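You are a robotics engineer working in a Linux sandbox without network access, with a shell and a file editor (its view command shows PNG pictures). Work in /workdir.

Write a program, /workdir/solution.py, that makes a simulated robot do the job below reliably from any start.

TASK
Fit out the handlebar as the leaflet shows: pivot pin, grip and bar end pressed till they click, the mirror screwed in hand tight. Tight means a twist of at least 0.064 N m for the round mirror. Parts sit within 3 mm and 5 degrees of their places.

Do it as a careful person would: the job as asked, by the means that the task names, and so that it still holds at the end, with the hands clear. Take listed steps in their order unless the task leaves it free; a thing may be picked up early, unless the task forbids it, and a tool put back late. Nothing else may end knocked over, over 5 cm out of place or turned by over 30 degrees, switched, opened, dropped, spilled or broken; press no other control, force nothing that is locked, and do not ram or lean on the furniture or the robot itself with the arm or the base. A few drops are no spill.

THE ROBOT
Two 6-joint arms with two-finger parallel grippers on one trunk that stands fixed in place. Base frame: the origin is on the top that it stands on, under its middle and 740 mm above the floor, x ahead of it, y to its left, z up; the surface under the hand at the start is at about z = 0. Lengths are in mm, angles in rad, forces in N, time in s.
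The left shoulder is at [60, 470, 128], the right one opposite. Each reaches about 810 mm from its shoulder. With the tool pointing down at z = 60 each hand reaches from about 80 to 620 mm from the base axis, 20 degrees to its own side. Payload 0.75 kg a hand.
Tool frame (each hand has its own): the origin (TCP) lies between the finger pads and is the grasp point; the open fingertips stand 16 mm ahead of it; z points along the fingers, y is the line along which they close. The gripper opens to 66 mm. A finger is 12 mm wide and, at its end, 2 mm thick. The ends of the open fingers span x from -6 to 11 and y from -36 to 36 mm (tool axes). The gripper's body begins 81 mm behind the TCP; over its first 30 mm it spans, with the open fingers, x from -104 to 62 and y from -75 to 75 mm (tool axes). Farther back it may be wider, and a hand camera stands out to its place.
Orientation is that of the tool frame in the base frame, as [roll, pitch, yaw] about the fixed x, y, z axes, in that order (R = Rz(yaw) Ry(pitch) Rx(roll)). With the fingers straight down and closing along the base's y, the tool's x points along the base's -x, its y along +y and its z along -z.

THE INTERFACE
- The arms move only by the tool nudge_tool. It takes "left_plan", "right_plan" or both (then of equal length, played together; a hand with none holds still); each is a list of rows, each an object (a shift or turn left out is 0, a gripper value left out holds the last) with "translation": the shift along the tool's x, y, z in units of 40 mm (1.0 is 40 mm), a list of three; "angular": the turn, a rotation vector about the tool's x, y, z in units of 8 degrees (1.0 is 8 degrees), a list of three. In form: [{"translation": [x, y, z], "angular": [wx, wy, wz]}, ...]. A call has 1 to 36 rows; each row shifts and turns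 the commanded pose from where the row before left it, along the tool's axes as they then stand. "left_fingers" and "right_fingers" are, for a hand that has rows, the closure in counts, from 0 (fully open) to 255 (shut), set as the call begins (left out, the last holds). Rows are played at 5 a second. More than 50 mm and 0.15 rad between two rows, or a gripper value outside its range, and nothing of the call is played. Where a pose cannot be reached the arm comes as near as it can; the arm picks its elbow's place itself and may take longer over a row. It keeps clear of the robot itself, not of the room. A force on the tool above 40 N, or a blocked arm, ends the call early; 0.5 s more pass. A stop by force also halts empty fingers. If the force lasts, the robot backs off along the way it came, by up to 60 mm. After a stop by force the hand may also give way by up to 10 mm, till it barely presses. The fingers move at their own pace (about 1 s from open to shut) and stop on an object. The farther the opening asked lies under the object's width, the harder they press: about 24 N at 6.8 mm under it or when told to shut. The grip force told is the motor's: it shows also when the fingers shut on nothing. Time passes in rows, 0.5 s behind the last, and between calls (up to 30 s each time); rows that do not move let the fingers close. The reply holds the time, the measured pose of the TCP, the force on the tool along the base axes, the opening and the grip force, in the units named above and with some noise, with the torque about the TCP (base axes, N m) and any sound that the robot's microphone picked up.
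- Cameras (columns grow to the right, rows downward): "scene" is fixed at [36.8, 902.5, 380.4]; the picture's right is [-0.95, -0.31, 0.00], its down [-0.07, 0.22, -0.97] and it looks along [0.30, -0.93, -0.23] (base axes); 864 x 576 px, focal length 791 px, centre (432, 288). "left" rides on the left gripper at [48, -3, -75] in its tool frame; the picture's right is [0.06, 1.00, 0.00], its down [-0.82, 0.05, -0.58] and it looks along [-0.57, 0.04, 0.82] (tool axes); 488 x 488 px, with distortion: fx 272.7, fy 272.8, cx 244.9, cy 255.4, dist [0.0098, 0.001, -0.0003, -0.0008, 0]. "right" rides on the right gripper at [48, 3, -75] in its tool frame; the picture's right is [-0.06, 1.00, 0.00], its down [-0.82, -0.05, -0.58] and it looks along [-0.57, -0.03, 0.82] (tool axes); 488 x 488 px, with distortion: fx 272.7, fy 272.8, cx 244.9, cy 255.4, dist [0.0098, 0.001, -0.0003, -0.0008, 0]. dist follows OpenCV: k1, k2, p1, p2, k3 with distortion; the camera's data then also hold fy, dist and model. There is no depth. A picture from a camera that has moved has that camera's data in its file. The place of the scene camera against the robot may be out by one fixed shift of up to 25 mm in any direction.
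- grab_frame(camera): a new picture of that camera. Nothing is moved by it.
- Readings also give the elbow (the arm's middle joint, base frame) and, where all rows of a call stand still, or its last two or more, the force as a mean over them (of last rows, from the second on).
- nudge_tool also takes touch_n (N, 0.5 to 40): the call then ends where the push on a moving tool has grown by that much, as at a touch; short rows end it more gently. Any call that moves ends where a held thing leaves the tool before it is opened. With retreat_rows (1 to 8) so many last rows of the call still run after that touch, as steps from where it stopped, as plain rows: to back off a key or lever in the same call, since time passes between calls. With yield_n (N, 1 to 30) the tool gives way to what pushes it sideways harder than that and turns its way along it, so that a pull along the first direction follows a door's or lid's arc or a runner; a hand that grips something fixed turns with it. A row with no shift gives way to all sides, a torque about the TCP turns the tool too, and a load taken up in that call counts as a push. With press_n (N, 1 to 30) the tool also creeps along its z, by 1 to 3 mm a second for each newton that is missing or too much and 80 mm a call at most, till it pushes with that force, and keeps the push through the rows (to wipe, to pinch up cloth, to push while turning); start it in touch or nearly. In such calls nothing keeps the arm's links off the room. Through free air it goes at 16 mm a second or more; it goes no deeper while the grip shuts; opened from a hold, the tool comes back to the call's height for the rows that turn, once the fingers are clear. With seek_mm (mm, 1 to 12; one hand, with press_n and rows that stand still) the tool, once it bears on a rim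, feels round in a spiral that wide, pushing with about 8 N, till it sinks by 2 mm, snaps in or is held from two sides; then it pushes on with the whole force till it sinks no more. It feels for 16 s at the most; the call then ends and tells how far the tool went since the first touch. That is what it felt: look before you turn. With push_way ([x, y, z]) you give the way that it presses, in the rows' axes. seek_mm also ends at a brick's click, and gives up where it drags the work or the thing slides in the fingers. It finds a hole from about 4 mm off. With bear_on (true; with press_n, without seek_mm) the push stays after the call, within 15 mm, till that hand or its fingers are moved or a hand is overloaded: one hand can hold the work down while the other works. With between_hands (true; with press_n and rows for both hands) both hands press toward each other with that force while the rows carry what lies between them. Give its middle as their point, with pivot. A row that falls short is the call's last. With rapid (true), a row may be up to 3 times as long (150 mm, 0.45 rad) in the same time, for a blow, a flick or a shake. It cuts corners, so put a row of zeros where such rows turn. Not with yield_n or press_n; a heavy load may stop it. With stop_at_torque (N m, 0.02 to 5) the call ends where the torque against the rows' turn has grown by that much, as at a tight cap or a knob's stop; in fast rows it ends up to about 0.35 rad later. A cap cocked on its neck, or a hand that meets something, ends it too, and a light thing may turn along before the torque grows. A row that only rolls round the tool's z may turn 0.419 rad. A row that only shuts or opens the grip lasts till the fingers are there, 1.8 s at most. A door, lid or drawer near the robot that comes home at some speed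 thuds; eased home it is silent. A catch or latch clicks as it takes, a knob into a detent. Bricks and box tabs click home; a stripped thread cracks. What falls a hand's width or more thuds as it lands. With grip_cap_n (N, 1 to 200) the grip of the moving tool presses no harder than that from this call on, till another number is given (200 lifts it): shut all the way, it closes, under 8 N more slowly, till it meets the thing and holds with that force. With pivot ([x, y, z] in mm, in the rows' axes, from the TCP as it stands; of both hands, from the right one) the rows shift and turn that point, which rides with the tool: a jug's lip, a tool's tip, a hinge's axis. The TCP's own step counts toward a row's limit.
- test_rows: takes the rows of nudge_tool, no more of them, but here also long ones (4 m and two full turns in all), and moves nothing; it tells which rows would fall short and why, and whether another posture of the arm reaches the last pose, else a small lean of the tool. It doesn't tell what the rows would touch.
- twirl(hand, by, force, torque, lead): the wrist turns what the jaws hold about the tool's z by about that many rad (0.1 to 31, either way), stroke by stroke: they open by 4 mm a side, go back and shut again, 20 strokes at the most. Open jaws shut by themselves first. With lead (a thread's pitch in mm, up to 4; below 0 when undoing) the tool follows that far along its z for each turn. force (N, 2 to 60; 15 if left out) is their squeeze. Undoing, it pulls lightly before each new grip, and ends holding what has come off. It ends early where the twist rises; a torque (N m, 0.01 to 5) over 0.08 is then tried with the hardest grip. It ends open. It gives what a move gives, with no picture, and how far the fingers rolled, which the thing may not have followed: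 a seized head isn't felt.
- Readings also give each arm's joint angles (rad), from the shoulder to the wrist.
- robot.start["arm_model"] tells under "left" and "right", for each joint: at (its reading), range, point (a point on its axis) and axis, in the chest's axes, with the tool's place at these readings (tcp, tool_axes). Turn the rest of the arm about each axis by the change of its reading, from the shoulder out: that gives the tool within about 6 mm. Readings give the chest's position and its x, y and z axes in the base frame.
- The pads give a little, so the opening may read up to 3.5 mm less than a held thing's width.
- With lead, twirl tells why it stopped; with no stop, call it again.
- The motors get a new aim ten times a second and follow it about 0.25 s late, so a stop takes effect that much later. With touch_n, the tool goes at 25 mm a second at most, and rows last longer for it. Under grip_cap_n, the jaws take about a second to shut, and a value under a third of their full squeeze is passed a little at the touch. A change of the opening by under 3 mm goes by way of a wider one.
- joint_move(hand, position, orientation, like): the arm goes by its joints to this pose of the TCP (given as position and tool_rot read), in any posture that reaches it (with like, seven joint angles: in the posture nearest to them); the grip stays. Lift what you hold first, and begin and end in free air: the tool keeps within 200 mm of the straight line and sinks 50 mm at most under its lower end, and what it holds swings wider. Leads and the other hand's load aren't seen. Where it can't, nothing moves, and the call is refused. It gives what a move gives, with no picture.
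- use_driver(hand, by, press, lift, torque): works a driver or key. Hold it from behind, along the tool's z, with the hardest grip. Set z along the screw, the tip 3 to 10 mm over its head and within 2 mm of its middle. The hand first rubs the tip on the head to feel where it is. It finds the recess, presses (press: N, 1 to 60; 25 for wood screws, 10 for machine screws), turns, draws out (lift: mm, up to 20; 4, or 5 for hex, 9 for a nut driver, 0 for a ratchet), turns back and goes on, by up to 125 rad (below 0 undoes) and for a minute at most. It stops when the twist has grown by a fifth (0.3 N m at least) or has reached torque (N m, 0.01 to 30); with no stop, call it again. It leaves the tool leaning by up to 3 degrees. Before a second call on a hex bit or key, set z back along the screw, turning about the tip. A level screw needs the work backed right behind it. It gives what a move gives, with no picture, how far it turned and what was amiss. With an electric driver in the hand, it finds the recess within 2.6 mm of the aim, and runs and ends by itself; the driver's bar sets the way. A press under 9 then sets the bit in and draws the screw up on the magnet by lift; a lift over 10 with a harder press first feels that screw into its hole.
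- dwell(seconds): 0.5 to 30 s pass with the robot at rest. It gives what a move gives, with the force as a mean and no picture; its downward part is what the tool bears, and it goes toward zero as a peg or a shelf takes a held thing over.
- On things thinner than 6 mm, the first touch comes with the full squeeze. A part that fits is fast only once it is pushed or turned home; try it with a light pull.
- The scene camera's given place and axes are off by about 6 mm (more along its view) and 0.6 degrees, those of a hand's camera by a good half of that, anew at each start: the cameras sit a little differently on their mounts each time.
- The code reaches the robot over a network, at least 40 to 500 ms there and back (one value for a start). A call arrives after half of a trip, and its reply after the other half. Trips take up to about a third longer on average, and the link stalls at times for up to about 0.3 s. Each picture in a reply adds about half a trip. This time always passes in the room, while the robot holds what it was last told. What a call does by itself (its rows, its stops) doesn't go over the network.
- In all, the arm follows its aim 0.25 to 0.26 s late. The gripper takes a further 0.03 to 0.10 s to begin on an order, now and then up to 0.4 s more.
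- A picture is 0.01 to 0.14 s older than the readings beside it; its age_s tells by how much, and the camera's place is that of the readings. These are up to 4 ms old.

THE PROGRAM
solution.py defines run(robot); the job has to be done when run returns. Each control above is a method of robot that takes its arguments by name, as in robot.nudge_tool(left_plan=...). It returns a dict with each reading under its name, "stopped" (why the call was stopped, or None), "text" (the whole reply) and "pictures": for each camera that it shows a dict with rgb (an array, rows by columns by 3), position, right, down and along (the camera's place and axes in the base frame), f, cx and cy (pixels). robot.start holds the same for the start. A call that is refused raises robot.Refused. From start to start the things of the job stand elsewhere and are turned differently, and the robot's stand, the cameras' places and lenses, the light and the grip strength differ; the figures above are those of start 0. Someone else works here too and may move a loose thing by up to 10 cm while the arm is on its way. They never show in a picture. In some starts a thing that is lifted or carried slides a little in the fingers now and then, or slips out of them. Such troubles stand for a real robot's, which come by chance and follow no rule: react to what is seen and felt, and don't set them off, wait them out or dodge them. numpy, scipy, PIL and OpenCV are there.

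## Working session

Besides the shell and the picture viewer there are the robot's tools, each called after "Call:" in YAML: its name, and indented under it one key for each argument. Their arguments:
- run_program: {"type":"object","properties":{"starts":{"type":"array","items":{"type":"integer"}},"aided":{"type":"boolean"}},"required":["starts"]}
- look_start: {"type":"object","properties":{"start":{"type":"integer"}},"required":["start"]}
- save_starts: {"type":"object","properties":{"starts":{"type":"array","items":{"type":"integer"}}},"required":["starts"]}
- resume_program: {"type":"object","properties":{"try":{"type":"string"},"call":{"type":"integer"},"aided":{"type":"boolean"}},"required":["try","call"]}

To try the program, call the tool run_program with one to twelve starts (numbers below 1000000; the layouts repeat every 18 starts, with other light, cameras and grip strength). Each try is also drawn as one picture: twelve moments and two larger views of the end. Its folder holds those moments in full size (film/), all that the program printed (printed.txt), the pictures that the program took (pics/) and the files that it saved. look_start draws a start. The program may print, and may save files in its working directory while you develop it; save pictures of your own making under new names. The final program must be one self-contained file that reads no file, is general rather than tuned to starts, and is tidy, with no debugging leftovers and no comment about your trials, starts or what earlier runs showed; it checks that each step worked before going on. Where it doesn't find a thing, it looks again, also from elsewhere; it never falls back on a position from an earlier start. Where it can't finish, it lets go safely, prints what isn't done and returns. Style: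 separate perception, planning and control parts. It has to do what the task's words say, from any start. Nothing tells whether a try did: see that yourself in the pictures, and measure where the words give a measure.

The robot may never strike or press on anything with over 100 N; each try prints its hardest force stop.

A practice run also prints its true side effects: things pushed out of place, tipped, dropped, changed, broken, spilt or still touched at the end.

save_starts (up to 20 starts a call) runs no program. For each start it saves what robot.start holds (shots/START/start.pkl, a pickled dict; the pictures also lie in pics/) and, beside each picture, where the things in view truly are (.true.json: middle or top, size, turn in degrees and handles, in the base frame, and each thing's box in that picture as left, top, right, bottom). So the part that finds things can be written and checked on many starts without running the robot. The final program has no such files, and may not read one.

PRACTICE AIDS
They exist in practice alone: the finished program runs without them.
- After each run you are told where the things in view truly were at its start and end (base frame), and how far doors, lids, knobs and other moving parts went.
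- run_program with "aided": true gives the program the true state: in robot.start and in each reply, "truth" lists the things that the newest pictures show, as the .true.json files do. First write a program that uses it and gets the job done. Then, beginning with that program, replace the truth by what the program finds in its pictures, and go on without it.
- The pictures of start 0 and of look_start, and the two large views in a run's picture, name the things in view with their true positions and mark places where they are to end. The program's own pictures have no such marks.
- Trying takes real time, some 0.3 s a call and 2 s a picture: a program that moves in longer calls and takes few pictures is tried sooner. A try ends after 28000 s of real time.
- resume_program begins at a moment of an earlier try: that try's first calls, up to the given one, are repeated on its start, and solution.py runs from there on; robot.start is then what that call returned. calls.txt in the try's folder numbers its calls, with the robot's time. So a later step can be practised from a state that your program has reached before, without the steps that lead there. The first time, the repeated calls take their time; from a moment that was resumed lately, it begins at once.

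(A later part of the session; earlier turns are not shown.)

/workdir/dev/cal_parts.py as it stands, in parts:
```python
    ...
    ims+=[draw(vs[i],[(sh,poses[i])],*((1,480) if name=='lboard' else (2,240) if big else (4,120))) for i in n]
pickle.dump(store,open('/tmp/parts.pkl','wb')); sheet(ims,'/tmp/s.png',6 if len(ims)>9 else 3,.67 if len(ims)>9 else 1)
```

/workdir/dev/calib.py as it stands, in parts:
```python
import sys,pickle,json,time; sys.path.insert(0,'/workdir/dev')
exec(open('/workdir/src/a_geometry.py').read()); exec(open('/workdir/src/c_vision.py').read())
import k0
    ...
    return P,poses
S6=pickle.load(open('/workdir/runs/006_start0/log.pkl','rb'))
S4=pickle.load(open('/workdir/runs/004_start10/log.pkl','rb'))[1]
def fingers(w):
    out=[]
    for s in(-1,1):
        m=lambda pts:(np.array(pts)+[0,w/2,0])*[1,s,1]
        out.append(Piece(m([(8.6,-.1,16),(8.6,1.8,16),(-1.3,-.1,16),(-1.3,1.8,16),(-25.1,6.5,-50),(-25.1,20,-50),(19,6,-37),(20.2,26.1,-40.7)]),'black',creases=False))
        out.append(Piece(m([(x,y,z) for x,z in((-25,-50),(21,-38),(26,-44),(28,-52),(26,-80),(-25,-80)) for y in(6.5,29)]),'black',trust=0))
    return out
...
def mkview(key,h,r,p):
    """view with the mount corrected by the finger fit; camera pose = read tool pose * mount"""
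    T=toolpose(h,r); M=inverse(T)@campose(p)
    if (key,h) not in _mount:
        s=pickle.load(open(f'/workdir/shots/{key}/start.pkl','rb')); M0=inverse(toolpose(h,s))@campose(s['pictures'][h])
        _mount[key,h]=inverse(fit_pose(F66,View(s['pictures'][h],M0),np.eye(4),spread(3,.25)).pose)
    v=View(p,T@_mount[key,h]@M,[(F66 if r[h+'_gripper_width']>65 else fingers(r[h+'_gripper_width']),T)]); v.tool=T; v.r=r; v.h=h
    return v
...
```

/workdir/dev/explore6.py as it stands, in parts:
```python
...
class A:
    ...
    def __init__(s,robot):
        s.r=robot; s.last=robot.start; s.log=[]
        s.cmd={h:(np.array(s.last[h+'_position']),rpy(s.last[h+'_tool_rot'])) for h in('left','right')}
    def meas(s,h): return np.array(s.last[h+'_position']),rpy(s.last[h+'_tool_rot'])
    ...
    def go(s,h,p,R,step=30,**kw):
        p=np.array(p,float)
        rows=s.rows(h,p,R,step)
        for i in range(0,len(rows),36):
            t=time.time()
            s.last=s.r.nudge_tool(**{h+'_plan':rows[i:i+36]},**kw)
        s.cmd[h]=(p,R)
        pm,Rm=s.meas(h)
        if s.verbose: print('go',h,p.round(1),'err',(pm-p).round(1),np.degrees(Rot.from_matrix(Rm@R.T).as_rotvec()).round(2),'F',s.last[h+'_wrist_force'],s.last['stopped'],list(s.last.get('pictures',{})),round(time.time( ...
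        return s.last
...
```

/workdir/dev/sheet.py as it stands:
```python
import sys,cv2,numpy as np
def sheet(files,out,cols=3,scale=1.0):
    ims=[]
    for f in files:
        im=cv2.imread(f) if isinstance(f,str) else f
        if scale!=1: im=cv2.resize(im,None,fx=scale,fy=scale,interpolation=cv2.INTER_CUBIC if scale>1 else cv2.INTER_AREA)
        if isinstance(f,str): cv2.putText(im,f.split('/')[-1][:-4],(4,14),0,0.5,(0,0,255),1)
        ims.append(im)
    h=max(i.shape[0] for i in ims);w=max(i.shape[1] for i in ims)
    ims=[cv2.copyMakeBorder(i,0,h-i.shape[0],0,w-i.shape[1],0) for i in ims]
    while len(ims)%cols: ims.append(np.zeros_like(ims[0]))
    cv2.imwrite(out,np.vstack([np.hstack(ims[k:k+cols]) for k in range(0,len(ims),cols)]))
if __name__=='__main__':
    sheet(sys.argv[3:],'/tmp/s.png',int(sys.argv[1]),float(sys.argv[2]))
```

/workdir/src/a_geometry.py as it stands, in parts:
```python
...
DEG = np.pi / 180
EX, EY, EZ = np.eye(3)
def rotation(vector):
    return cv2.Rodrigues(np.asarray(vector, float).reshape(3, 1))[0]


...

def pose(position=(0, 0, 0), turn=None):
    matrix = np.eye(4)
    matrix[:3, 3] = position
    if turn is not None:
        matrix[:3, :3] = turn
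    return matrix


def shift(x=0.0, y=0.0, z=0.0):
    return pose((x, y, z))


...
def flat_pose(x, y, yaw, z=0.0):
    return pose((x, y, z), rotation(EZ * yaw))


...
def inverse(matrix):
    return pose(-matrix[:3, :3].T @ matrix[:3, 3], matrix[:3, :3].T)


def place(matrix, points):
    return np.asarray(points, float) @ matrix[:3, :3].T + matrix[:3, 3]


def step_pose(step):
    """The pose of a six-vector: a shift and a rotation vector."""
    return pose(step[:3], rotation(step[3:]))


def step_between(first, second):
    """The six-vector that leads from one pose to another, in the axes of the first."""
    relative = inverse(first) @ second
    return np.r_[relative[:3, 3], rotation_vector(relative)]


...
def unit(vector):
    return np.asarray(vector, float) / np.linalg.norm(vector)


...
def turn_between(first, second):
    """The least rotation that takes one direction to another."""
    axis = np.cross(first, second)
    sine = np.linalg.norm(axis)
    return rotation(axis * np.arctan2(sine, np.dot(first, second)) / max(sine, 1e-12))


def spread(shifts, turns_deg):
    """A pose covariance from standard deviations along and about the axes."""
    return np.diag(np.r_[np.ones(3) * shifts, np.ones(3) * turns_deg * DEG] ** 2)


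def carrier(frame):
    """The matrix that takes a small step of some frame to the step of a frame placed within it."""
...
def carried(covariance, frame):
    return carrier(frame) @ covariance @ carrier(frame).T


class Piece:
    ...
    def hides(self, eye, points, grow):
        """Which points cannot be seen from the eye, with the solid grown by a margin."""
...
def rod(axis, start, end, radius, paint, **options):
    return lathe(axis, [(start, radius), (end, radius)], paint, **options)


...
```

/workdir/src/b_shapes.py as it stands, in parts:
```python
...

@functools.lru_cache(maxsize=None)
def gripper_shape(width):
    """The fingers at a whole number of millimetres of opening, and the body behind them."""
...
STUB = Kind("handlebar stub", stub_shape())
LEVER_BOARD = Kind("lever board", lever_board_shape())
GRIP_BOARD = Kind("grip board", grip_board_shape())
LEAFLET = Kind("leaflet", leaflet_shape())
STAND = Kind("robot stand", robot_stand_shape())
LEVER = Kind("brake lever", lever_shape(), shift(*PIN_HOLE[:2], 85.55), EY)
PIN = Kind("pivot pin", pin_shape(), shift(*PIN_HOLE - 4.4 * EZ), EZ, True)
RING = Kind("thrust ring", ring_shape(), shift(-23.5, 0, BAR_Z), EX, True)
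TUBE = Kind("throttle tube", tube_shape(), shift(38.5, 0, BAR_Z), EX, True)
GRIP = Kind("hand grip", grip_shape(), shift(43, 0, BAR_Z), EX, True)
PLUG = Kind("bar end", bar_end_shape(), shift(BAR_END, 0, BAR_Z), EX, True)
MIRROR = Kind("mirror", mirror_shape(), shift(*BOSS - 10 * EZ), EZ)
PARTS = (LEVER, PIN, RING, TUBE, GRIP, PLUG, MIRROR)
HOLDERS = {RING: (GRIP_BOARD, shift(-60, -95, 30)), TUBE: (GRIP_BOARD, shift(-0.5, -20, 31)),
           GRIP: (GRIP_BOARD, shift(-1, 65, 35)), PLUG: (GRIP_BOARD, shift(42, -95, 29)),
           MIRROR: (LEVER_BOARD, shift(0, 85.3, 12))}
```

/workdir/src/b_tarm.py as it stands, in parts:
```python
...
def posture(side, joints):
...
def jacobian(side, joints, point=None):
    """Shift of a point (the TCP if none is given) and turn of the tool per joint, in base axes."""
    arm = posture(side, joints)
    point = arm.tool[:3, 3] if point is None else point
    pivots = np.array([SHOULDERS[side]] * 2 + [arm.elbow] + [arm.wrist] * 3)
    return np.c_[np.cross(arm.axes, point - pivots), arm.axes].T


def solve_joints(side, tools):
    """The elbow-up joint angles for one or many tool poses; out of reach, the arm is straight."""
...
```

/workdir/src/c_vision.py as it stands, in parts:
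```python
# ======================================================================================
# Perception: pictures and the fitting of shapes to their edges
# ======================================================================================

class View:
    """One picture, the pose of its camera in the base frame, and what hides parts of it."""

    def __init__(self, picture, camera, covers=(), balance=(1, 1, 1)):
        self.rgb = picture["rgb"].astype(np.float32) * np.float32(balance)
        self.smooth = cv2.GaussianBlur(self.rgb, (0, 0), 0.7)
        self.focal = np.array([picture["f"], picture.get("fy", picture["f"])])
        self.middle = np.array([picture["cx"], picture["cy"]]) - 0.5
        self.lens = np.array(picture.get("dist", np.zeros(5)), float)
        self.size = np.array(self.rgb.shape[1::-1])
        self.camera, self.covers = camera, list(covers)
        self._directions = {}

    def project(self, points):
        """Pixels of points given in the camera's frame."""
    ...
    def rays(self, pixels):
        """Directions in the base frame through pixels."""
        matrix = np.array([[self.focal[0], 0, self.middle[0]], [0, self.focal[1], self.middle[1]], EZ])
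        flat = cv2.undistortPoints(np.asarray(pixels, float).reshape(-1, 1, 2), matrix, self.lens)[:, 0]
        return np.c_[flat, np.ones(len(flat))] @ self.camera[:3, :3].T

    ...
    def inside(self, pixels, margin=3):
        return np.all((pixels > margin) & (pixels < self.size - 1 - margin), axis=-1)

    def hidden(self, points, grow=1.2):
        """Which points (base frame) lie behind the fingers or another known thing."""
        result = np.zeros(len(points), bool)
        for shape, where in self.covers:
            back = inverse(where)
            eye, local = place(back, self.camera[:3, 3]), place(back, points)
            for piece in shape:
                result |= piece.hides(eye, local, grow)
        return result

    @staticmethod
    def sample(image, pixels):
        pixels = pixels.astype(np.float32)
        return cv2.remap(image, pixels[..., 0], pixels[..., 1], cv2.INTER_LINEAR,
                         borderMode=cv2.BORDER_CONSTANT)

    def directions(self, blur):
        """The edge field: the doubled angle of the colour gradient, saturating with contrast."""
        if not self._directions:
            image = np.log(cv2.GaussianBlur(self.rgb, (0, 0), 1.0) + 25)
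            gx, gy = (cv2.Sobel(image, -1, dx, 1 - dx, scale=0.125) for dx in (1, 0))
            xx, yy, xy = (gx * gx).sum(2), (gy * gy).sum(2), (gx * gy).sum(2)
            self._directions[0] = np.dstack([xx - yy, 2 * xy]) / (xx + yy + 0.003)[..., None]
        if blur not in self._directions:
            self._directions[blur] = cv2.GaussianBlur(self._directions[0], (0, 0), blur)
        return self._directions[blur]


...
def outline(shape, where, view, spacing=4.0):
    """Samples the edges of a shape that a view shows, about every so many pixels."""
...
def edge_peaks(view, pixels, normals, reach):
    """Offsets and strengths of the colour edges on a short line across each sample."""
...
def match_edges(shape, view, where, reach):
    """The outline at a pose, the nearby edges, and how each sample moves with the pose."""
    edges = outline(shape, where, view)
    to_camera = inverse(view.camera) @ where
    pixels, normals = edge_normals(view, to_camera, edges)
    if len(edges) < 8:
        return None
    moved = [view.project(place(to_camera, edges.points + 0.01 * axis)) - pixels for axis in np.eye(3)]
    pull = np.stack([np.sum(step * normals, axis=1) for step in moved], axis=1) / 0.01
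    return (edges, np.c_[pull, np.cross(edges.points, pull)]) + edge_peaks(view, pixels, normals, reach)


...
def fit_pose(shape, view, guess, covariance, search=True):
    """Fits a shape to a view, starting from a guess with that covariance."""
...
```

```bash
cd /workdir; python - <<'EOF'
s=open('src/c_vision.py').read()
s=s.replace('''class View:
    """One picture, the pose of its camera in the base frame, and what hides parts of it."""

    def __init__(self, picture, camera, covers=(), balance=(1, 1, 1)):
        self.rgb = picture["rgb"].astype(np.float32) * np.float32(balance)
''','''# Ranges of log(red / green), log(blue / green) and log(brightness / the mat's) for each paint.
MAT_COLOUR = np.array([90.0, 126.0, 100.0])
PAINTS = {"mat": [(-0.45, -0.2), (-0.36, -0.1), (-0.7, 0.3)],
          "navy": [(-0.5, -0.12), (0.08, 0.5), (-1.3, 0.2)],
          "blue": [(-0.7, -0.22), (0.25, 0.75), (-0.8, 0.6)],
          "red": [(0.45, 1.5), (-0.3, 0.15), (-0.9, 0.5)],
          "mint": [(-0.6, -0.25), (-0.3, -0.05), (-0.2, 0.7)],
          "brass": [(-0.06, 0.25), (-0.8, -0.25), (-0.6, 0.8)],
          "wood": [(0.12, 0.45), (-0.65, -0.22), (-0.9, 0.6)],
          "cream": [(-0.06, 0.12), (-0.24, 0.02), (-0.1, 1.0)],
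          "board": [(-0.04, 0.14), (-0.24, -0.02), (0.1, 0.9)],
          "paper": [(-0.06, 0.1), (-0.14, 0.06), (0.2, 1.0)],
          "black": [(-0.12, 0.12), (-0.12, 0.15), (-3.0, -0.25)]}
PAINT_SLACK = (0.05, 0.05, 0.12)
TELLING_PAINTS = ("blue", "red", "brass", "black", "cream")


def paint_odds(colours, paint):
    """How well balanced colours agree with a paint, from 0 to 1."""
    red, green, blue = (np.log(colours[..., i] + 8) for i in range(3))
    values = red - green, blue - green, np.log((colours.mean(axis=-1) + 8) / (MAT_COLOUR.mean() + 8))
    excess = sum(((value - np.clip(value, *limits)) / slack) ** 2
                 for value, limits, slack in zip(values, PAINTS[paint], PAINT_SLACK))
    return np.exp(-0.5 * excess).astype(np.float32)


def colour_balance(picture):
    """The gains that give the green mat its standard colour."""
    colours = cv2.blur(picture["rgb"], (5, 5))[::3, ::3].reshape(-1, 3).astype(float)
    red, green, blue = colours.T
    mat = colours[(green > 1.15 * red) & (green > 1.08 * blue) & (green > 40)]
    if len(mat) < 300:
        return np.ones(3)
    return MAT_COLOUR / np.median(mat[mat[:, 1] >= np.median(mat[:, 1])], axis=0)


class View:
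    """One picture, the pose of its camera in the base frame, and what hides parts of it."""

    def __init__(self, picture, camera, covers=(), balance=(1, 1, 1)):
        self.rgb = picture["rgb"].astype(np.float32) * np.float32(balance)
''')
s=s.replace('''        self._directions = {}

''','''        self._directions, self._paints = {}, {}

''')
s=s.replace('''    def directions(self, blur):''','''    def painted(self, paint):
        if paint not in self._paints:
            self._paints[paint] = paint_odds(self.smooth, paint)
        return self._paints[paint]

    def directions(self, blur):''')
s=s.replace('''            for piece in shape:
                result |= piece.hides(eye, local, grow)
''','''            for piece in shape:
                if piece.paint:
                    result |= piece.hides(eye, local, grow)
''')
s=s.replace('''    return (edges, np.c_[pull, np.cross(edges.points, pull)]) + edge_peaks(view, pixels, normals, reach)
''','''    offsets, strengths = edge_peaks(view, pixels, normals, reach)
    for index, piece in enumerate(shape):
        own = edges.piece == index
        if piece.paint in TELLING_PAINTS and own.any():
            found = pixels[own, None] + normals[own, None] * offsets[own, :, None]
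            inward = np.sign(np.sum((view.project(place(to_camera, piece.centre)) - pixels[own]) * normals[own], 1))
            inner = found + (normals[own] * inward[:, None] * 1.8)[:, None]
            strengths[own] *= 0.2 + 0.8 * view.sample(view.painted(piece.paint), inner)
    return edges, np.c_[pull, np.cross(edges.points, pull)], offsets, strengths
''')
open('src/c_vision.py','w').write(s.rstrip()+'\n\n\n')
s=open('src/a_geometry.py').read(); open('src/a_geometry.py','w').write(s.rstrip()+'\n\n\n')
EOF
cat > src/d_world.py <<'EOF'
# ======================================================================================
# Perception: one Kalman filter for the poses of all things and the errors of both arms
# ======================================================================================

STANDING = (0.05, 0.02)     # height (mm) and tilt (degrees) of what stands flat on the table
GOOD_SUPPORT = 0.5


def flat_spread(across, yaw_deg):
    return spread([across, across, STANDING[0]], [STANDING[1], STANDING[1], yaw_deg])


def reading_pose(reply, side):
    return pose(reply[side + "_position"], Rotation.from_euler("xyz", reply[side + "_tool_rot"]).as_matrix())


class Body:
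    """A thing whose pose is estimated: in the base frame, on another body or in a hand."""

    def __init__(self, kind, cells):
        self.kind, self.cells = kind, cells
        self.parent = self.local = None

    @property
    def known(self):
        return self.local is not None

    @property
    def pose(self):
        return self.local if self.parent is None else self.parent.pose @ self.local

    def sensitivity(self, size):
        """How the pose, in its own axes, follows the filter's state."""
        rows = np.zeros((6, size)) if self.parent is None else carrier(self.local) @ self.parent.sensitivity(size)
        rows[:, self.cells] += np.eye(6)
        return rows

    def correct(self, change):
        if self.known:
            self.local = self.local @ step_pose(change[self.cells])


class Arm:
    """An arm's readings, and a linear model of where its tool truly is.

    The last six terms are what the model leaves over near the posture of the latest picture.
    """
    TERMS = 36
    REMAINDER = np.diag([0.6, 0.6, 0.6, 0.003, 0.003, 0.003])
    REMAINDER_RANGE = 0.6

    def __init__(self, side, cells, start):
        self.side, self.cells, self.terms = side, cells, np.zeros(self.TERMS)
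        self.take(start)
        self.anchor = self.joints
        picture = start["pictures"][side]
        axes = Rotation.from_matrix(np.c_[picture["right"], picture["down"], picture["along"]])
        self.mount = inverse(self.reading) @ pose(picture["position"], axes.as_matrix())
        self.mount_support = 0.0
        self.balance = colour_balance(picture)

    def take(self, reply):
        self.reading = reading_pose(reply, self.side)
        self.joints = solve_joints(self.side, self.reading)
        self.width = reply[self.side + "_gripper_width"]
        self.force = np.array(reply[self.side + "_wrist_force"])
        self.torque = np.array(reply[self.side + "_torque"])
        self._model = self.model(self.reading)

    def nearness(self, joints):
        return np.exp(-np.linalg.norm(joints - self.anchor) / self.REMAINDER_RANGE)

    def model(self, reading):
        """Shift and turn of the tool (base axes) for each term: offsets, sag, gains, mounting."""
        joints, turn, position = solve_joints(self.side, reading), reading[:3, :3], reading[:3, 3]
        motion = jacobian(self.side, joints)
        weight = jacobian(self.side, joints, position - 110 * turn[:, 2])[2]
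        travel = joints - (-np.sign(SHOULDERS[self.side][1]), 0.4, 1.2, 0, 1.4, 0)
        return np.hstack([motion * 0.03, motion * weight * 1e-4, motion * travel * 0.02,
                          carrier(pose(position - (300, 0, 100))) * (3, 3, 3, 0.02, 0.02, 0.02),
                          np.kron(np.eye(2), turn) * (1, 1, 1, 0.01, 0.01, 0.01),
                          self.REMAINDER * self.nearness(joints)])

    @property
    def pose(self):
        error = self._model @ self.terms
        return pose(self.reading[:3, 3] + error[:3], rotation(error[3:]) @ self.reading[:3, :3])

    def reading_for(self, tool):
        """What the arm has to read for its tool to be truly at a pose."""
        reading = tool
        for _ in range(4):
            error = self.model(reading) @ self.terms
            reading = pose(tool[:3, 3] - error[:3], rotation(-error[3:]) @ tool[:3, :3])
        return reading

    def sensitivity(self, size):
        rows = np.zeros((6, size))
        rows[:, self.cells] = np.kron(np.eye(2), self.pose[:3, :3].T) @ self._model
        return rows

    def correct(self, change):
        self.terms = self.terms + change[self.cells]

    def move_anchor(self, covariance):
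        """Lets the remainder fade by the way that the arm has come since the last picture."""
        kept = self.nearness(self.joints)
        cells = np.arange(self.cells.stop - 6, self.cells.stop)
        self.terms[-6:] *= kept
        covariance[cells] *= kept
        covariance[:, cells] *= kept
        covariance[cells, cells] += 1 - kept ** 2
        self.anchor = self.joints
        self._model = self.model(self.reading)

    def find_mount(self, picture):
        """Sets the camera's place on the hand by the outline of the open fingers."""
        view = View(picture, self.mount, balance=self.balance)
        fit = fit_pose(gripper_shape(round(self.width)), view, np.eye(4), spread(3, 0.25))
        if fit.support > self.mount_support + 0.1:
            self.mount, self.mount_support = inverse(fit.pose) @ self.mount, fit.support

    def solids(self):
        """The gripper and the links, as shapes and their poses."""
        links = posture(self.side, solve_joints(self.side, self.pose))
        joints = (SHOULDERS[self.side], links.elbow), (links.elbow, links.wrist)
        return [(gripper_shape(round(self.width)), self.pose)] + [
            (ARM_LINK, pose(start, turn_between(EZ, unit(end - start)))) for start, end in joints]


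class World:
    """Everything that is believed about the room."""

    def __init__(self, start):
        self.arms = {side: Arm(side, slice(i * Arm.TERMS, (i + 1) * Arm.TERMS), start)
                     for i, side in enumerate(SHOULDERS)}
        first = 2 * Arm.TERMS
        kinds = (STUB, LEVER_BOARD, GRIP_BOARD, LEAFLET, STAND) + PARTS
        self.bodies = {kind: Body(kind, slice(first + 6 * i, first + 6 * i + 6)) for i, kind in enumerate(kinds)}
        self.covariance = np.eye(first + 6 * len(kinds))
        self.put(STAND, np.eye(4), flat_spread(1, 1))
        for side, arm in self.arms.items():
            arm.find_mount(start["pictures"][side])

    def __getitem__(self, kind):
        return self.bodies[kind]

    def put(self, kind, where, covariance, parent=None):
        """Starts a body's estimate anew at a pose in the base frame."""
        body = self[kind]
        body.parent, body.local = parent, where if parent is None else inverse(parent.pose) @ where
        self.covariance[body.cells] = self.covariance[:, body.cells] = 0
        self.covariance[body.cells, body.cells] = covariance

    def forget(self, kind):
        self[kind].parent = self[kind].local = None

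    def loosen(self, kind, covariance):
        """Allows for a body having moved."""
        cells = self[kind].cells
        self.covariance[cells, cells] += covariance

    def solids(self, without=()):
        return [(kind.shape, body.pose) for kind, body in self.bodies.items() if body.known and kind not in without]

    def view(self, side, picture):
        for arm in self.arms.values():
            arm.move_anchor(self.covariance)
        arm = self.arms[side]
        return self.aim(View(picture, None, balance=arm.balance), side)

    def aim(self, view, side, kind=None):
        """Gives a view the newest estimate of its camera and of all that may hide a thing."""
        arm = self.arms[side]
        view.camera = arm.pose @ arm.mount
        view.covers = self.solids((kind, STAND, LEAFLET)) + [solid for each in self.arms.values()
                                                             for solid in each.solids()]
        return view

    def doubt(self, side, kind):
        """How a body's pose, as a camera sees it, follows the state, and its covariance."""
        arm, body, size = self.arms[side], self[kind], len(self.covariance)
        rows = body.sensitivity(size) - carrier(inverse(arm.pose) @ body.pose) @ arm.sensitivity(size)
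        middle = shift(*np.mean([piece.centre for piece in kind.shape], axis=0))
        sight = place(inverse(body.pose @ middle), place(arm.pose, arm.mount[:3, 3]))
        blur = spread(0.0005 * np.linalg.norm(sight), 0.08)
        blur[:3, :3] += 0.002 ** 2 * np.outer(sight, sight)
        return rows, rows @ self.covariance @ rows.T + carried(blur, inverse(middle))

    def observe(self, view, side, kind, least=GOOD_SUPPORT):
        """Fits a known body to a view; a fit that the picture bears out updates the filter."""
        rows, expected = self.doubt(side, kind)
        guess = self[kind].pose
        fit = best_fit(kind.shape, self.aim(view, side, kind), guess, expected)
        if fit.support >= least:
            gain = self.covariance @ rows.T @ np.linalg.inv(expected)
            change = gain @ step_between(guess, fit.pose)
            self.covariance -= gain @ (expected - fit.covariance) @ gain.T
            self.covariance = (self.covariance + self.covariance.T) / 2
            for item in (*self.arms.values(), *self.bodies.values()):
                item.correct(change)
        return fit


EOF
cat >> src/c_vision.py <<'EOF'
def best_fit(shape, view, guess, covariance):
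    """Fits from the guess, and also by a search where the guess may be some pixels off."""
    fit = fit_pose(shape, view, guess, covariance, search=False)
    corners = np.vstack([piece.points[::len(piece.points) // 4] for piece in shape])
    pixels = view.pixels(place(guess, corners))
    shown = view.inside(pixels, -50)
    if not shown.any():
        return fit
    moved = [view.pixels(place(guess @ step_pose(step), corners[shown])) for step in np.linalg.cholesky(covariance).T]
    doubt = np.sqrt(np.sum(np.square(moved - pixels[shown]), axis=(0, 2))).mean()
    if doubt > 2.5 or (doubt > 1 and fit.support < 0.7):
        other = fit_pose(shape, view, guess, covariance)
        if other.support > fit.support + 0.01:
            return other
    return fit


EOF
python - <<'EOF'
s=open('/workdir/src/b_shapes.py').read()
s=s.replace('''@functools.lru_cache(maxsize=None)
def gripper_shape''','''ARM_LINK = [rod(2, -35, 335, 45, "black", sides=12, trust=0)]


@functools.lru_cache(maxsize=None)
def gripper_shape''')
open('/workdir/src/b_shapes.py','w').write(s)
EOF
cat > dev/lib.py <<'EOF'
import sys,pickle,json,time,glob; sys.path.insert(0,'/workdir/dev')
for _f in sorted(glob.glob('/workdir/src/*.py')): exec(compile(open(_f).read(),_f,'exec'))
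from sheet import sheet
np.set_printoptions(suppress=True,linewidth=200,precision=2)
class NS:
    def __init__(s,P): s.__dict__.update(P)
def draw(view,items,scale=2,crop=None,gamma=.75):
    im=(255*(np.clip(view.rgb[...,::-1],0,255)/255)**gamma).astype('uint8')
    im=cv2.resize(im,None,fx=scale,fy=scale,interpolation=cv2.INTER_CUBIC); allp=[]
    for k,(shape,where) in enumerate(items):
        e=outline(shape,where,view,3.0); px=view.pixels(place(where,e.points)); allp.append(px)
        for u in (px+.5)*scale-.5: cv2.circle(im,tuple(np.round(u*16).astype(int)),12,[(0,255,255),(255,0,255),(0,255,0),(0,128,255),(255,255,0)][k%5],-1,cv2.LINE_AA,4)
    if crop:
        px=np.vstack(allp); c=(px.min(0)+px.max(0))/2 if len(px) else np.array([244,244])
        if not np.isscalar(crop): c=view.pixels(np.array(crop[1],float)); crop=crop[0]
        a=np.clip(c-crop/2,0,view.size-crop).astype(int)*scale; im=im[a[1]:a[1]+crop*scale,a[0]:a[0]+crop*scale]
    return im
def load_start(s): return pickle.load(open(f'/workdir/shots/{s}/start.pkl','rb'))
def truth(s):
    T={}
    for f in glob.glob(f'/workdir/shots/{s}/pics/*.true.json'): T.update({t['name']:t for t in json.load(open(f))['things']})
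    return T
EOF
cat > /tmp/v.py <<'EOF'
exec(open('/workdir/dev/lib.py').read())
S6=pickle.load(open('/workdir/runs/006_start0/log.pkl','rb'))
w=World(load_start(0)); print([(a.mount_support,a.balance) for a in w.arms.values()])
w.put(STUB,flat_pose(308,-34,89*DEG),flat_spread(8,3)); w.put(GRIP_BOARD,flat_pose(317,-370,-97*DEG),flat_spread(8,3)); w.put(LEVER_BOARD,flat_pose(300,283,-77*DEG),flat_spread(8,3))
for k,(b,p) in HOLDERS.items(): w.put(k,w[b].pose@p,spread(1.5,1) if k is not MIRROR else spread(8,3),w[b])
w.put(PIN,flat_pose(323,168,0,16.5),spread([8,8,.2],.2)); w.put(LEVER,flat_pose(171,174,118*DEG)@shift(-73,-14,6),spread([8,8,2],[3,2,3]))
order=list(range(30,34))+list(range(10,30))+list(range(57,60))+list(range(34,57))
store=[]
for i in order:
    t,h,r,p,_=S6[i]
    for a in w.arms.values(): a.take(r)
    t0=time.time(); v=w.view(h,p); out=[]
    for k in (GRIP_BOARD,LEVER_BOARD,STUB,GRIP,TUBE,PLUG,RING,LEVER,PIN):
        g=w[k].pose; f=w.observe(v,h,k)
        if f.count: out.append('%s %.2f/%d'%(k.name.split()[-1],f.support,f.count))
    store.append((h,p,w.arms[h].pose@w.arms[h].mount,w.arms[h].balance,w.arms[h].pose))
    print(i,'%.1fs'%(time.time()-t0),'rem',w.arms[h].terms[-6:].round(1),*out)
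for k,b in w.bodies.items():
    if b.known: print(k.name,b.local[:3,3],Rotation.from_matrix(b.local[:3,:3]).as_euler('xyz',True),np.sqrt(np.diag(w.covariance)[b.cells])*[1,1,1,57,57,57])
pickle.dump((order,store,{k.name:b.pose for k,b in w.bodies.items() if b.known}),open('/tmp/s6.pkl','wb'))
EOF
python /tmp/v.py
```

```text
Traceback (most recent call last):
  File "/tmp/v.py", line 3, in <module>
    w=World(load_start(0)); print([(a.mount_support,a.balance) for a in w.arms.values()])
  File "/workdir/src/d_world.py", line 135, in __init__
    self.arms = {side: Arm(side, slice(i * Arm.TERMS, (i + 1) * Arm.TERMS), start)
                       ~~~^^^^^^^^^^^^^^^^^^^^^^^^^^^^^^^^^^^^^^^^^^^^^^^^^^^^^^^^
  File "/workdir/src/d_world.py", line 54, in __init__
    self.take(start)
    ~~~~~~~~~^^^^^^^
  File "/workdir/src/d_world.py", line 68, in take
    self._model = self.model(self.reading)
                  ~~~~~~~~~~^^^^^^^^^^^^^^
  File "/workdir/src/d_world.py", line 82, in model
    self.REMAINDER * self.nearness(joints)])
                     ~~~~~~~~~~~~~^^^^^^^^
  File "/workdir/src/d_world.py", line 71, in nearness
    return np.exp(-np.linalg.norm(joints - self.anchor) / self.REMAINDER_RANGE)
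                                           ^^^^^^^^^^^
AttributeError: 'Arm' object has no attribute 'anchor'
```

```bash
cd /workdir; python - <<'EOF'
s=open('src/d_world.py').read()
s=s.replace('''        self.take(start)
        self.anchor = self.joints
''','''        self.anchor = np.zeros(6)
        self.take(start)
''')
open('src/d_world.py','w').write(s)
EOF
python /tmp/v.py
```

```text
[(np.float64(0.9333078437906842), array([0.87, 0.98, 0.99])), (np.float64(0.9532837508998168), array([0.96, 1.03, 1.04]))]
30 1.6s rem [-0.   0.   0.  -0.1 -0.1  0.1] board 0.99/172 board 0.64/9 stub 0.76/362 grip 0.74/109 tube 0.87/89 end 0.88/47 ring 0.69/28
31 0.7s rem [ 0.  -0.1 -0.   0.  -0.   0.1] board 1.00/135 stub 0.63/13 grip 0.83/144 tube 0.86/106 end 0.82/55 ring 0.80/28
32 0.6s rem [-0.3 -0.1 -0.3 -0.1 -0.1 -0.1] board 0.99/161 grip 0.88/125 tube 0.91/91 end 0.87/60 ring 0.72/28
33 0.8s rem [-0.3  0.  -0.5 -0.1 -0.4  0.2] board 0.99/141 stub 0.66/55 grip 0.77/143 tube 0.90/106 end 0.88/47 ring 0.84/36
10 0.7s rem [-0.3  0.4  0.1  0.1  0.1 -0. ] board 0.84/189 grip 0.79/132 tube 0.75/125 end 0.80/78 ring 0.85/60
11 0.5s rem [-0.3  0.3  0.2  0.1  0.2 -0. ] board 0.99/149 grip 0.77/142 tube 0.69/111 end 0.77/115 ring 0.81/60
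12 0.9s rem [-0.3  0.4  0.1 -0.   0.   0.1] board 0.99/84 board 0.63/22 stub 0.68/329 grip 0.87/14 tube 0.78/85 end 0.99/13 ring 0.87/61 pin 0.20/19
13 0.6s rem [-0.1  0.   0.3  0.3  0.  -0.2] board 0.84/237 stub 0.55/26 grip 0.78/133 tube 0.83/97 end 0.81/96 ring 0.87/61
14 0.4s rem [-0.   0.5 -0.2 -0.5 -0.3  0. ] board 0.99/181 stub 0.87/40 grip 0.85/102 tube 0.85/130 ring 0.78/51
15 0.5s rem [ 0.1 -0.1  0.1  0.1  0.1  0.7] board 0.99/135 grip 0.84/140 tube 0.92/143 end 0.57/21 ring 0.78/31
16 0.4s rem [ 0.1  0.1 -0.2  0.3  0.6  0.4] board 0.99/134 stub 0.78/100 grip 0.86/160 tube 0.90/163 end 0.71/86
17 0.4s rem [ 0.  -0.1  0.1 -0.2 -0.2  0.1] board 0.99/142 grip 0.83/150 tube 0.86/170 end 0.77/105
18 0.5s rem [-0.1  0.   0.1  0.1 -0.6  0.1] board 0.99/123 grip 0.79/157 tube 0.84/135 end 0.86/9 ring 0.84/42
19 0.4s rem [ 0.4 -0.   0.3 -0.3 -0.1  0.3] board 0.99/132 stub 0.81/13 grip 0.80/172 tube 0.90/139 end 0.94/9 ring 0.77/36
20 0.4s rem [ 0.1 -0.2  0.3 -0.1  0.4  0.7] board 0.99/144 stub 0.76/103 grip 0.83/197 tube 0.82/97
21 0.5s rem [-0.1  0.3  0.5 -0.5  0.1  0. ] board 0.99/187 grip 0.83/182 tube 0.84/107 end 0.67/54 ring 0.71/32
22 0.8s rem [ 0.   0.2 -0.1 -0.3  0.2  0.2] board 0.99/86 board 0.71/40 stub 0.70/248 grip 0.72/278 tube 0.74/127 ring 0.70/29 pin 0.89/16
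23 0.4s rem [ 0.2  0.2  0.2 -0.4  0.1 -0. ] board 0.99/166 stub 0.73/92 grip 0.84/214 tube 0.81/99 ring 0.71/39
24 0.7s rem [-0.2  0.2  0.1  0.  -0.   0.4] board 0.99/77 board 0.68/51 stub 0.65/165 grip 0.78/287 tube 0.86/65 pin 0.97/8
25 0.4s rem [ 0.2  0.4 -0.5  0.1 -0.6 -0. ] board 0.99/166 grip 0.81/114 tube 0.80/134 end 0.87/117
26 0.5s rem [ 0.1  0.1 -0.6  0.4 -0.6 -0.3] board 0.99/153 stub 0.77/80 grip 0.82/23 tube 0.89/130 end 0.86/94 ring 0.89/51
27 0.4s rem [-0.1  0.2 -0.8  0.6 -0.3  0.1] board 0.99/120 grip 0.82/20 tube 0.93/108 end 0.88/106 ring 0.87/43
28 0.4s rem [ 0.4 -0.1 -0.4 -0.1 -0.3 -0.1] board 0.99/172 stub 0.92/37 grip 0.78/92 tube 0.87/138 end 0.88/80
29 0.4s rem [ 0.3  0.2 -0.3 -0.2  0.  -0.5] board 0.99/165 stub 0.81/49 grip 0.75/79 tube 0.81/131 end 0.88/99
57 0.9s rem [-0. -0.  0.  0.  0. -0.] board 0.94/242 stub 0.29/25 lever 0.79/111 pin 0.20/12
58 0.8s rem [-0.1 -0.1 -0.2 -0.   0.1  0. ] board 0.94/246 stub 0.56/41 lever 0.77/85 pin 0.18/12
59 0.8s rem [ 0.1 -0.   0.   0.   0.  -0.1] board 0.94/245 stub 0.42/59 lever 0.80/28 pin 0.19/12
34 0.9s rem [ 0.2  0.2  0.2  0.4  0.2 -0.9] board 0.64/57 stub 0.70/551 grip 0.60/25
35 0.9s rem [ 1.   0.5 -0.4 -0.   0.1 -3.9] board 0.77/78 stub 0.79/487 grip 0.80/65 tube 0.76/60 end 0.84/49 ring 0.85/34
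36 0.4s rem [-0.4  1.6 -1.1 -2.5 -1.3 -2.8] board 0.90/119 stub 0.79/474 grip 0.78/89 tube 0.78/67 end 0.81/48 ring 0.77/37
37 0.3s rem [-0.2  0.7 -0.9 -1.5 -1.4 -3.6] board 0.95/30 stub 0.81/590 grip 0.83/85 tube 0.77/23
38 0.4s rem [ 1.6  1.1 -0.1 -0.1  0.2 -1.8] board 0.90/50 stub 0.78/523 tube 0.83/57
39 0.4s rem [ 2.4  0.1  0.2  1.9  0.9 -2.9] board 0.83/86 stub 0.80/487 grip 0.80/44 end 0.83/40 ring 0.80/34
40 0.6s rem [-1.7 -1.2  0.1  0.6 -0.2  1.3] board 0.88/30 board 0.96/109 stub 0.66/8 ring 0.74/18 lever 0.85/168
41 0.3s rem [-1.7 -0.8 -0.4 -0.2 -0.2  1.1] board 0.95/117 lever 0.79/201
42 0.4s rem [-1.3 -0.5  0.1  0.  -0.2  0.7] board 0.95/108 stub 0.42/35 lever 0.84/193
43 0.2s rem [-1.  -0.5 -0.3  0.4 -0.5  0.6] board 0.88/21 board 0.97/118 lever 0.79/178
44 0.6s rem [-0.7 -0.2  0.5  0.1  0.   0.4] board 0.98/167 stub 0.47/117 lever 0.70/190 pin 0.38/24
45 0.3s rem [-1.2 -0.4 -0.2  0.4 -0.6  1. ] board 0.95/273 stub 0.58/15 lever 0.67/210
46 0.2s rem [-1.5 -0.4 -0.4  0.4 -1.1  1.3] board 0.94/267 stub 0.76/11 lever 0.68/215
47 0.3s rem [-0.8 -0.5 -0.   0.6 -0.3  0.5] board 0.96/321 lever 0.64/169 pin 0.28/21
48 0.4s rem [-2.3 -2.  -0.8 -0.1 -1.9  0.6] board 0.83/179 stub 0.57/80 pin 0.16/25
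49 0.6s rem [-1.2 -1.7  0.1 -0.6 -1.   1.7] board 0.92/107 stub 0.40/222 pin 0.11/20
50 0.4s rem [-1.6 -1.6  0.6 -0.4 -0.8  1.3] board 0.75/245 stub 0.46/80 pin 0.19/22
51 0.1s rem [-0.4 -0.6 -0.2 -0.8 -0.3  1.2] board 0.96/166
52 0.1s rem [-0.3 -0.6 -0.2 -1.1  0.4  1.4] board 0.93/192
53 0.2s rem [-0.6 -0.4 -0.1 -0.6  0.3  1.2] board 0.96/178
54 0.1s rem [-0.2 -0.8 -0.5 -1.2 -0.5  1.2] board 0.98/154
55 0.2s rem [-0.7 -0.5 -0.3 -1.   0.2  1. ] board 0.94/175
56 0.4s rem [ 0.3 -0.4  0.1 -0.8 -0.   1.3] board 0.96/150 stub 0.24/10 pin 0.25/12
handlebar stub [312.94 -36.46  -0.03] [ 0.   -0.03 87.01] [1.94 2.54 0.05 0.02 0.02 0.45]
lever board [302.95 282.45  -0.01] [ -0.01   0.01 -78.35] [2.03 3.03 0.05 0.02 0.02 0.44]
grip board [ 309.75 -372.36    0.04] [  0.02   0.01 -99.04] [2.07 3.99 0.05 0.02 0.02 0.45]
robot stand [0. 0. 0.] [0. 0. 0.] [1.   1.   0.05 0.02 0.02 0.99]
brake lever [217.02 116.97   4.45] [  0.68  -0.95 118.37] [2.08 2.46 0.23 0.42 0.13 0.44]
pivot pin [335.55 176.07  16.53] [0. 0. 0.] [2.78 3.81 0.2  0.2  0.2  0.2 ]
thrust ring [-59.75 -95.09  29.47] [ 0.15 -0.45 -0.14] [0.1  0.09 0.13 0.92 0.32 0.21]
throttle tube [ -0.35 -19.79  30.6 ] [0.25 0.18 0.04] [0.06 0.06 0.09 0.77 0.07 0.04]
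hand grip [-0.5  65.44 34.51] [-0.06  0.01 -0.02] [0.07 0.07 0.1  0.73 0.06 0.05]
bar end [ 42.49 -95.    28.92] [-0.1  -0.21  0.3 ] [0.08 0.07 0.13 0.91 0.19 0.11]
mirror [ 0.  85.3 12. ] [0. 0. 0.] [8.   8.   8.   2.98 2.98 2.98]
```

```bash
cd /workdir; cat >> dev/lib.py <<'EOF'
def labels(view,items):
    """per-pixel name of the nearest piece's (kind,paint)"""
    ys,xs=np.mgrid[0:488,0:488]; rays=view.rays(np.c_[xs.ravel(),ys.ravel()]); eye=view.camera[:3,3]
    best=np.full(len(rays),1e9); lab=np.zeros(len(rays),int); names=[None]
    for name,shape,where in items:
        back=inverse(where); e=place(back,eye); R=rays@back[:3,:3].T; Rn=R/np.linalg.norm(R,axis=1)[:,None]
        for pc in shape:
            c=pc.centre-e; near=np.flatnonzero(np.linalg.norm(c)**2-np.maximum(Rn@c,0)**2<pc.radius**2)
            st=pc.planes[:,:3]@e+pc.planes[:,3]; sl=R[near]@pc.planes[:,:3].T; cut=-st/np.where(abs(sl)<1e-9,1e-9,sl)
            en=np.where(sl<0,cut,0).max(1,initial=0); lv=np.where(sl>=0,cut,1e9).min(1,initial=1e9); hit=(en<lv)&(en<best[near])
            names.append((name,pc.paint)); best[near[hit]]=en[hit]; lab[near[hit]]=len(names)-1
    return lab.reshape(488,488),names
TN={'handlebar stub':STUB,'lever board':LEVER_BOARD,'grip board':GRIP_BOARD}
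def put_truth(w,T):
    for n,k in TN.items():
        if n in T: w.put(k,flat_pose(*T[n]['centre'][:2],T[n]['yaw']*DEG),flat_spread(3,1))
    for k,(b,p) in HOLDERS.items():
        if w[b].known: w.put(k,w[b].pose@p,spread(1,.7),w[b])
    if 'pivot pin' in T: w.put(PIN,shift(*T['pivot pin']['centre']),spread([3,3,.7],.2))
    if 'brake lever' in T:
        t=T['brake lever']; w.put(LEVER,flat_pose(*t['centre'][:2],t['yaw']*DEG,t['centre'][2])@shift(-73,-14,0),spread([3,3,2],[2+t['tilt']*.7,1.5+t['tilt']*.3,1.5]))
    if 'handlebar leaflet' in T:
        t=T['handlebar leaflet']; w.put(LEAFLET,flat_pose(*t['centre'][:2],(t['yaw']+90)*DEG)@shift(-96.5),flat_spread(3,1))
EOF
cat > /tmp/v.py <<'EOF'
exec(open('/workdir/dev/lib.py').read())
TELLING_PAINTS=()
from collections import defaultdict
C=defaultdict(list); ims=[]
for s in range(18):
    st=load_start(s); w=World(st); put_truth(w,truth(s)); print(s,*['%.2f %s'%(a.mount_support,a.balance) for a in w.arms.values()],end=' | ')
    for h in('left','right'):
        v=w.view(h,st['pictures'][h]); ok=set()
        for k in (GRIP_BOARD,LEVER_BOARD,STUB,GRIP,TUBE,PLUG,RING,LEVER,PIN):
            if w[k].known and len(outline(k.shape,w[k].pose,w.aim(v,h,k)))>(50 if k.seat is None else 11) and w.observe(v,h,k).support>.6: ok.add(k.name)
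        w.aim(v,h); lab,names=labels(v,[(k.name,k.shape,b.pose) for k,b in w.bodies.items() if b.known]+[('hand',gripper_shape(66),w.arms[h].pose)])
        for i,n in enumerate(names):
            if n and (n[0] in ok or n[0]=='hand') and n[1]:
                m=cv2.erode((lab==i).astype('uint8'),np.ones((3,3)))>0
                if m.sum()>3: c=v.smooth[m]; C[n].append(c[np.random.randint(len(c),size=60)])
        if s%3==0: ims.append(cv2.resize(np.clip(v.rgb[...,::-1],0,255).astype('uint8'),(290,290),interpolation=cv2.INTER_AREA))
        r,g,b=v.smooth.transpose(2,0,1); m=(lab==0)&(g>1.12*r)&(g>1.05*b); c=v.smooth[cv2.erode(m.astype('uint8'),np.ones((5,5)))>0]; C['mat',''].append(c[np.random.randint(len(c),size=100)])
    print()
for n,c in C.items():
    k=len(c); c=np.vstack(c); L=np.log(c+8); f=np.c_[L[:,0]-L[:,1],L[:,2]-L[:,1],np.log((c.mean(1)+8)/(MAT_COLOUR.mean()+8))]
    print(str(n).ljust(34),k,*np.percentile(f,[3,50,97],axis=0).T)
sheet(ims,'/tmp/s.png',6)
EOF
python /tmp/v.py
```

```text
0 0.98 [0.87 0.98 0.99] 0.97 [0.96 1.03 1.04] | 
1 0.95 [1.06 1.15 1.09] 0.96 [0.91 0.98 0.93] | 
2 0.98 [1.3  1.34 1.16] 0.94 [1.3  1.31 1.14] | 
3 0.96 [1.05 1.16 1.08] 0.99 [0.92 1.   0.95] | 
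4 0.97 [1.23 1.18 1.06] 0.98 [1.07 1.14 1.08] | 
5 0.98 [0.9  0.93 0.88] 0.95 [1.11 1.15 1.06] | 
6 0.99 [1.11 1.18 1.14] 0.96 [1.2  1.26 1.25] | 
7 0.98 [1.32 1.42 1.35] 0.96 [1.03 1.12 1.08] | 
8 0.98 [1.32 1.43 1.41] 0.98 [1.14 1.25 1.22] | 
9 0.97 [1.2  1.16 1.02] 0.97 [1.06 1.09 0.97] | 
10 0.96 [0.98 1.02 0.95] 0.98 [0.99 0.99 0.85] | 
11 0.99 [1.2  1.27 1.15] 0.98 [1.38 1.45 1.32] | 
12 0.98 [1.06 1.06 0.93] 0.98 [1.03 1.05 0.93] | 
13 0.98 [1.06 1.12 1.04] 0.98 [1.27 1.34 1.25] | 
14 0.97 [1.01 1.15 1.09] 0.97 [0.95 1.03 0.96] | 
15 0.95 [1.17 1.19 1.03] 0.98 [1.22 1.27 1.12] | 
16 0.98 [1.22 1.25 1.16] 0.96 [0.85 0.89 0.84] | 
17 0.97 [1.1  1.19 1.11] 0.98 [1.   1.09 0.99] | 
('lever board', 'board')           18 [-0.05 -0.04 -0.02] [-0.19 -0.15 -0.13] [0.09 0.61 0.71]
('lever board', 'wood')            43 [0.08 0.12 0.16] [-0.48 -0.4  -0.32] [-0.91  0.06  0.4 ]
('hand', 'black')                  144 [-0.11 -0.06 -0.02] [-0.15 -0.1  -0.05] [-1.3  -0.85  0.44]
('mat', '')                        36 [-0.52 -0.31 -0.27] [-0.25 -0.22 -0.09] [-0.53 -0.07  0.11]
('handlebar stub', 'navy')         32 [-0.34 -0.29 -0.22] [0.01 0.14 0.18] [-0.9  -0.21  0.1 ]
('grip board', 'board')            18 [-0.05 -0.03 -0.01] [-0.2  -0.15 -0.13] [-0.05  0.53  0.65]
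('grip board', 'wood')             74 [-0.02  0.06  0.12] [-0.36 -0.26 -0.14] [-0.54 -0.03  0.3 ]
('throttle tube', 'cream')         35 [-0.07 -0.04 -0.01] [-0.18 -0.15 -0.06] [0.33 0.7  0.83]
('hand grip', 'black')             38 [-0.29 -0.05 -0.02] [-0.2  -0.08 -0.04] [-1.04 -0.64 -0.37]
('hand grip', 'mint')              15 [-0.5  -0.44 -0.39] [-0.23 -0.2  -0.18] [0.19 0.41 0.51]
('handlebar stub', 'brass')        15 [-0.16 -0.02  0.01] [-0.4  -0.32 -0.14] [-0.65  0.3   0.59]
('handlebar stub', 'steel')        34 [-0.19 -0.07 -0.03] [-0.15 -0.11 -0.01] [-0.31  0.43  0.78]
('handlebar stub', 'black')        56 [-0.19 -0.07 -0.03] [-0.13 -0.07  0.04] [-1.49 -0.67 -0.28]
('handlebar stub', 'red')          9 [0.66 0.82 0.91] [-0.2  -0.16 -0.12] [-0.54 -0.05  0.12]
('handlebar stub', 'yellow')       6 [0.05 0.09 0.15] [-1.19 -0.74 -0.51] [-0.7  -0.04  0.2 ]
('thrust ring', 'blue')            9 [-0.46 -0.36 -0.15] [0.15 0.34 0.41] [-0.22  0.06  0.35]
('bar end', 'black')               13 [-0.07 -0.05 -0.02] [-0.15 -0.08 -0.05] [-0.84 -0.36 -0.14]
('bar end', 'steel')               13 [-0.05  0.03  0.24] [-0.17 -0.12 -0.07] [-0.34  0.11  0.65]
('bar end', 'red')                 13 [0.46 0.85 1.  ] [-0.21 -0.17 -0.11] [-0.33 -0.1   0.12]
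('brake lever', 'steel')           37 [-0.13 -0.05 -0.02] [-0.19 -0.12 -0.08] [-0.06  0.41  0.73]
('pivot pin', 'steel')             3 [-0.33 -0.17  0.04] [-0.46 -0.41 -0.32] [-0.85 -0.69  0.13]
('pivot pin', 'brass')             3 [-0.18 -0.01  0.03] [-0.47 -0.38 -0.31] [-0.41  0.18  0.3 ]
```

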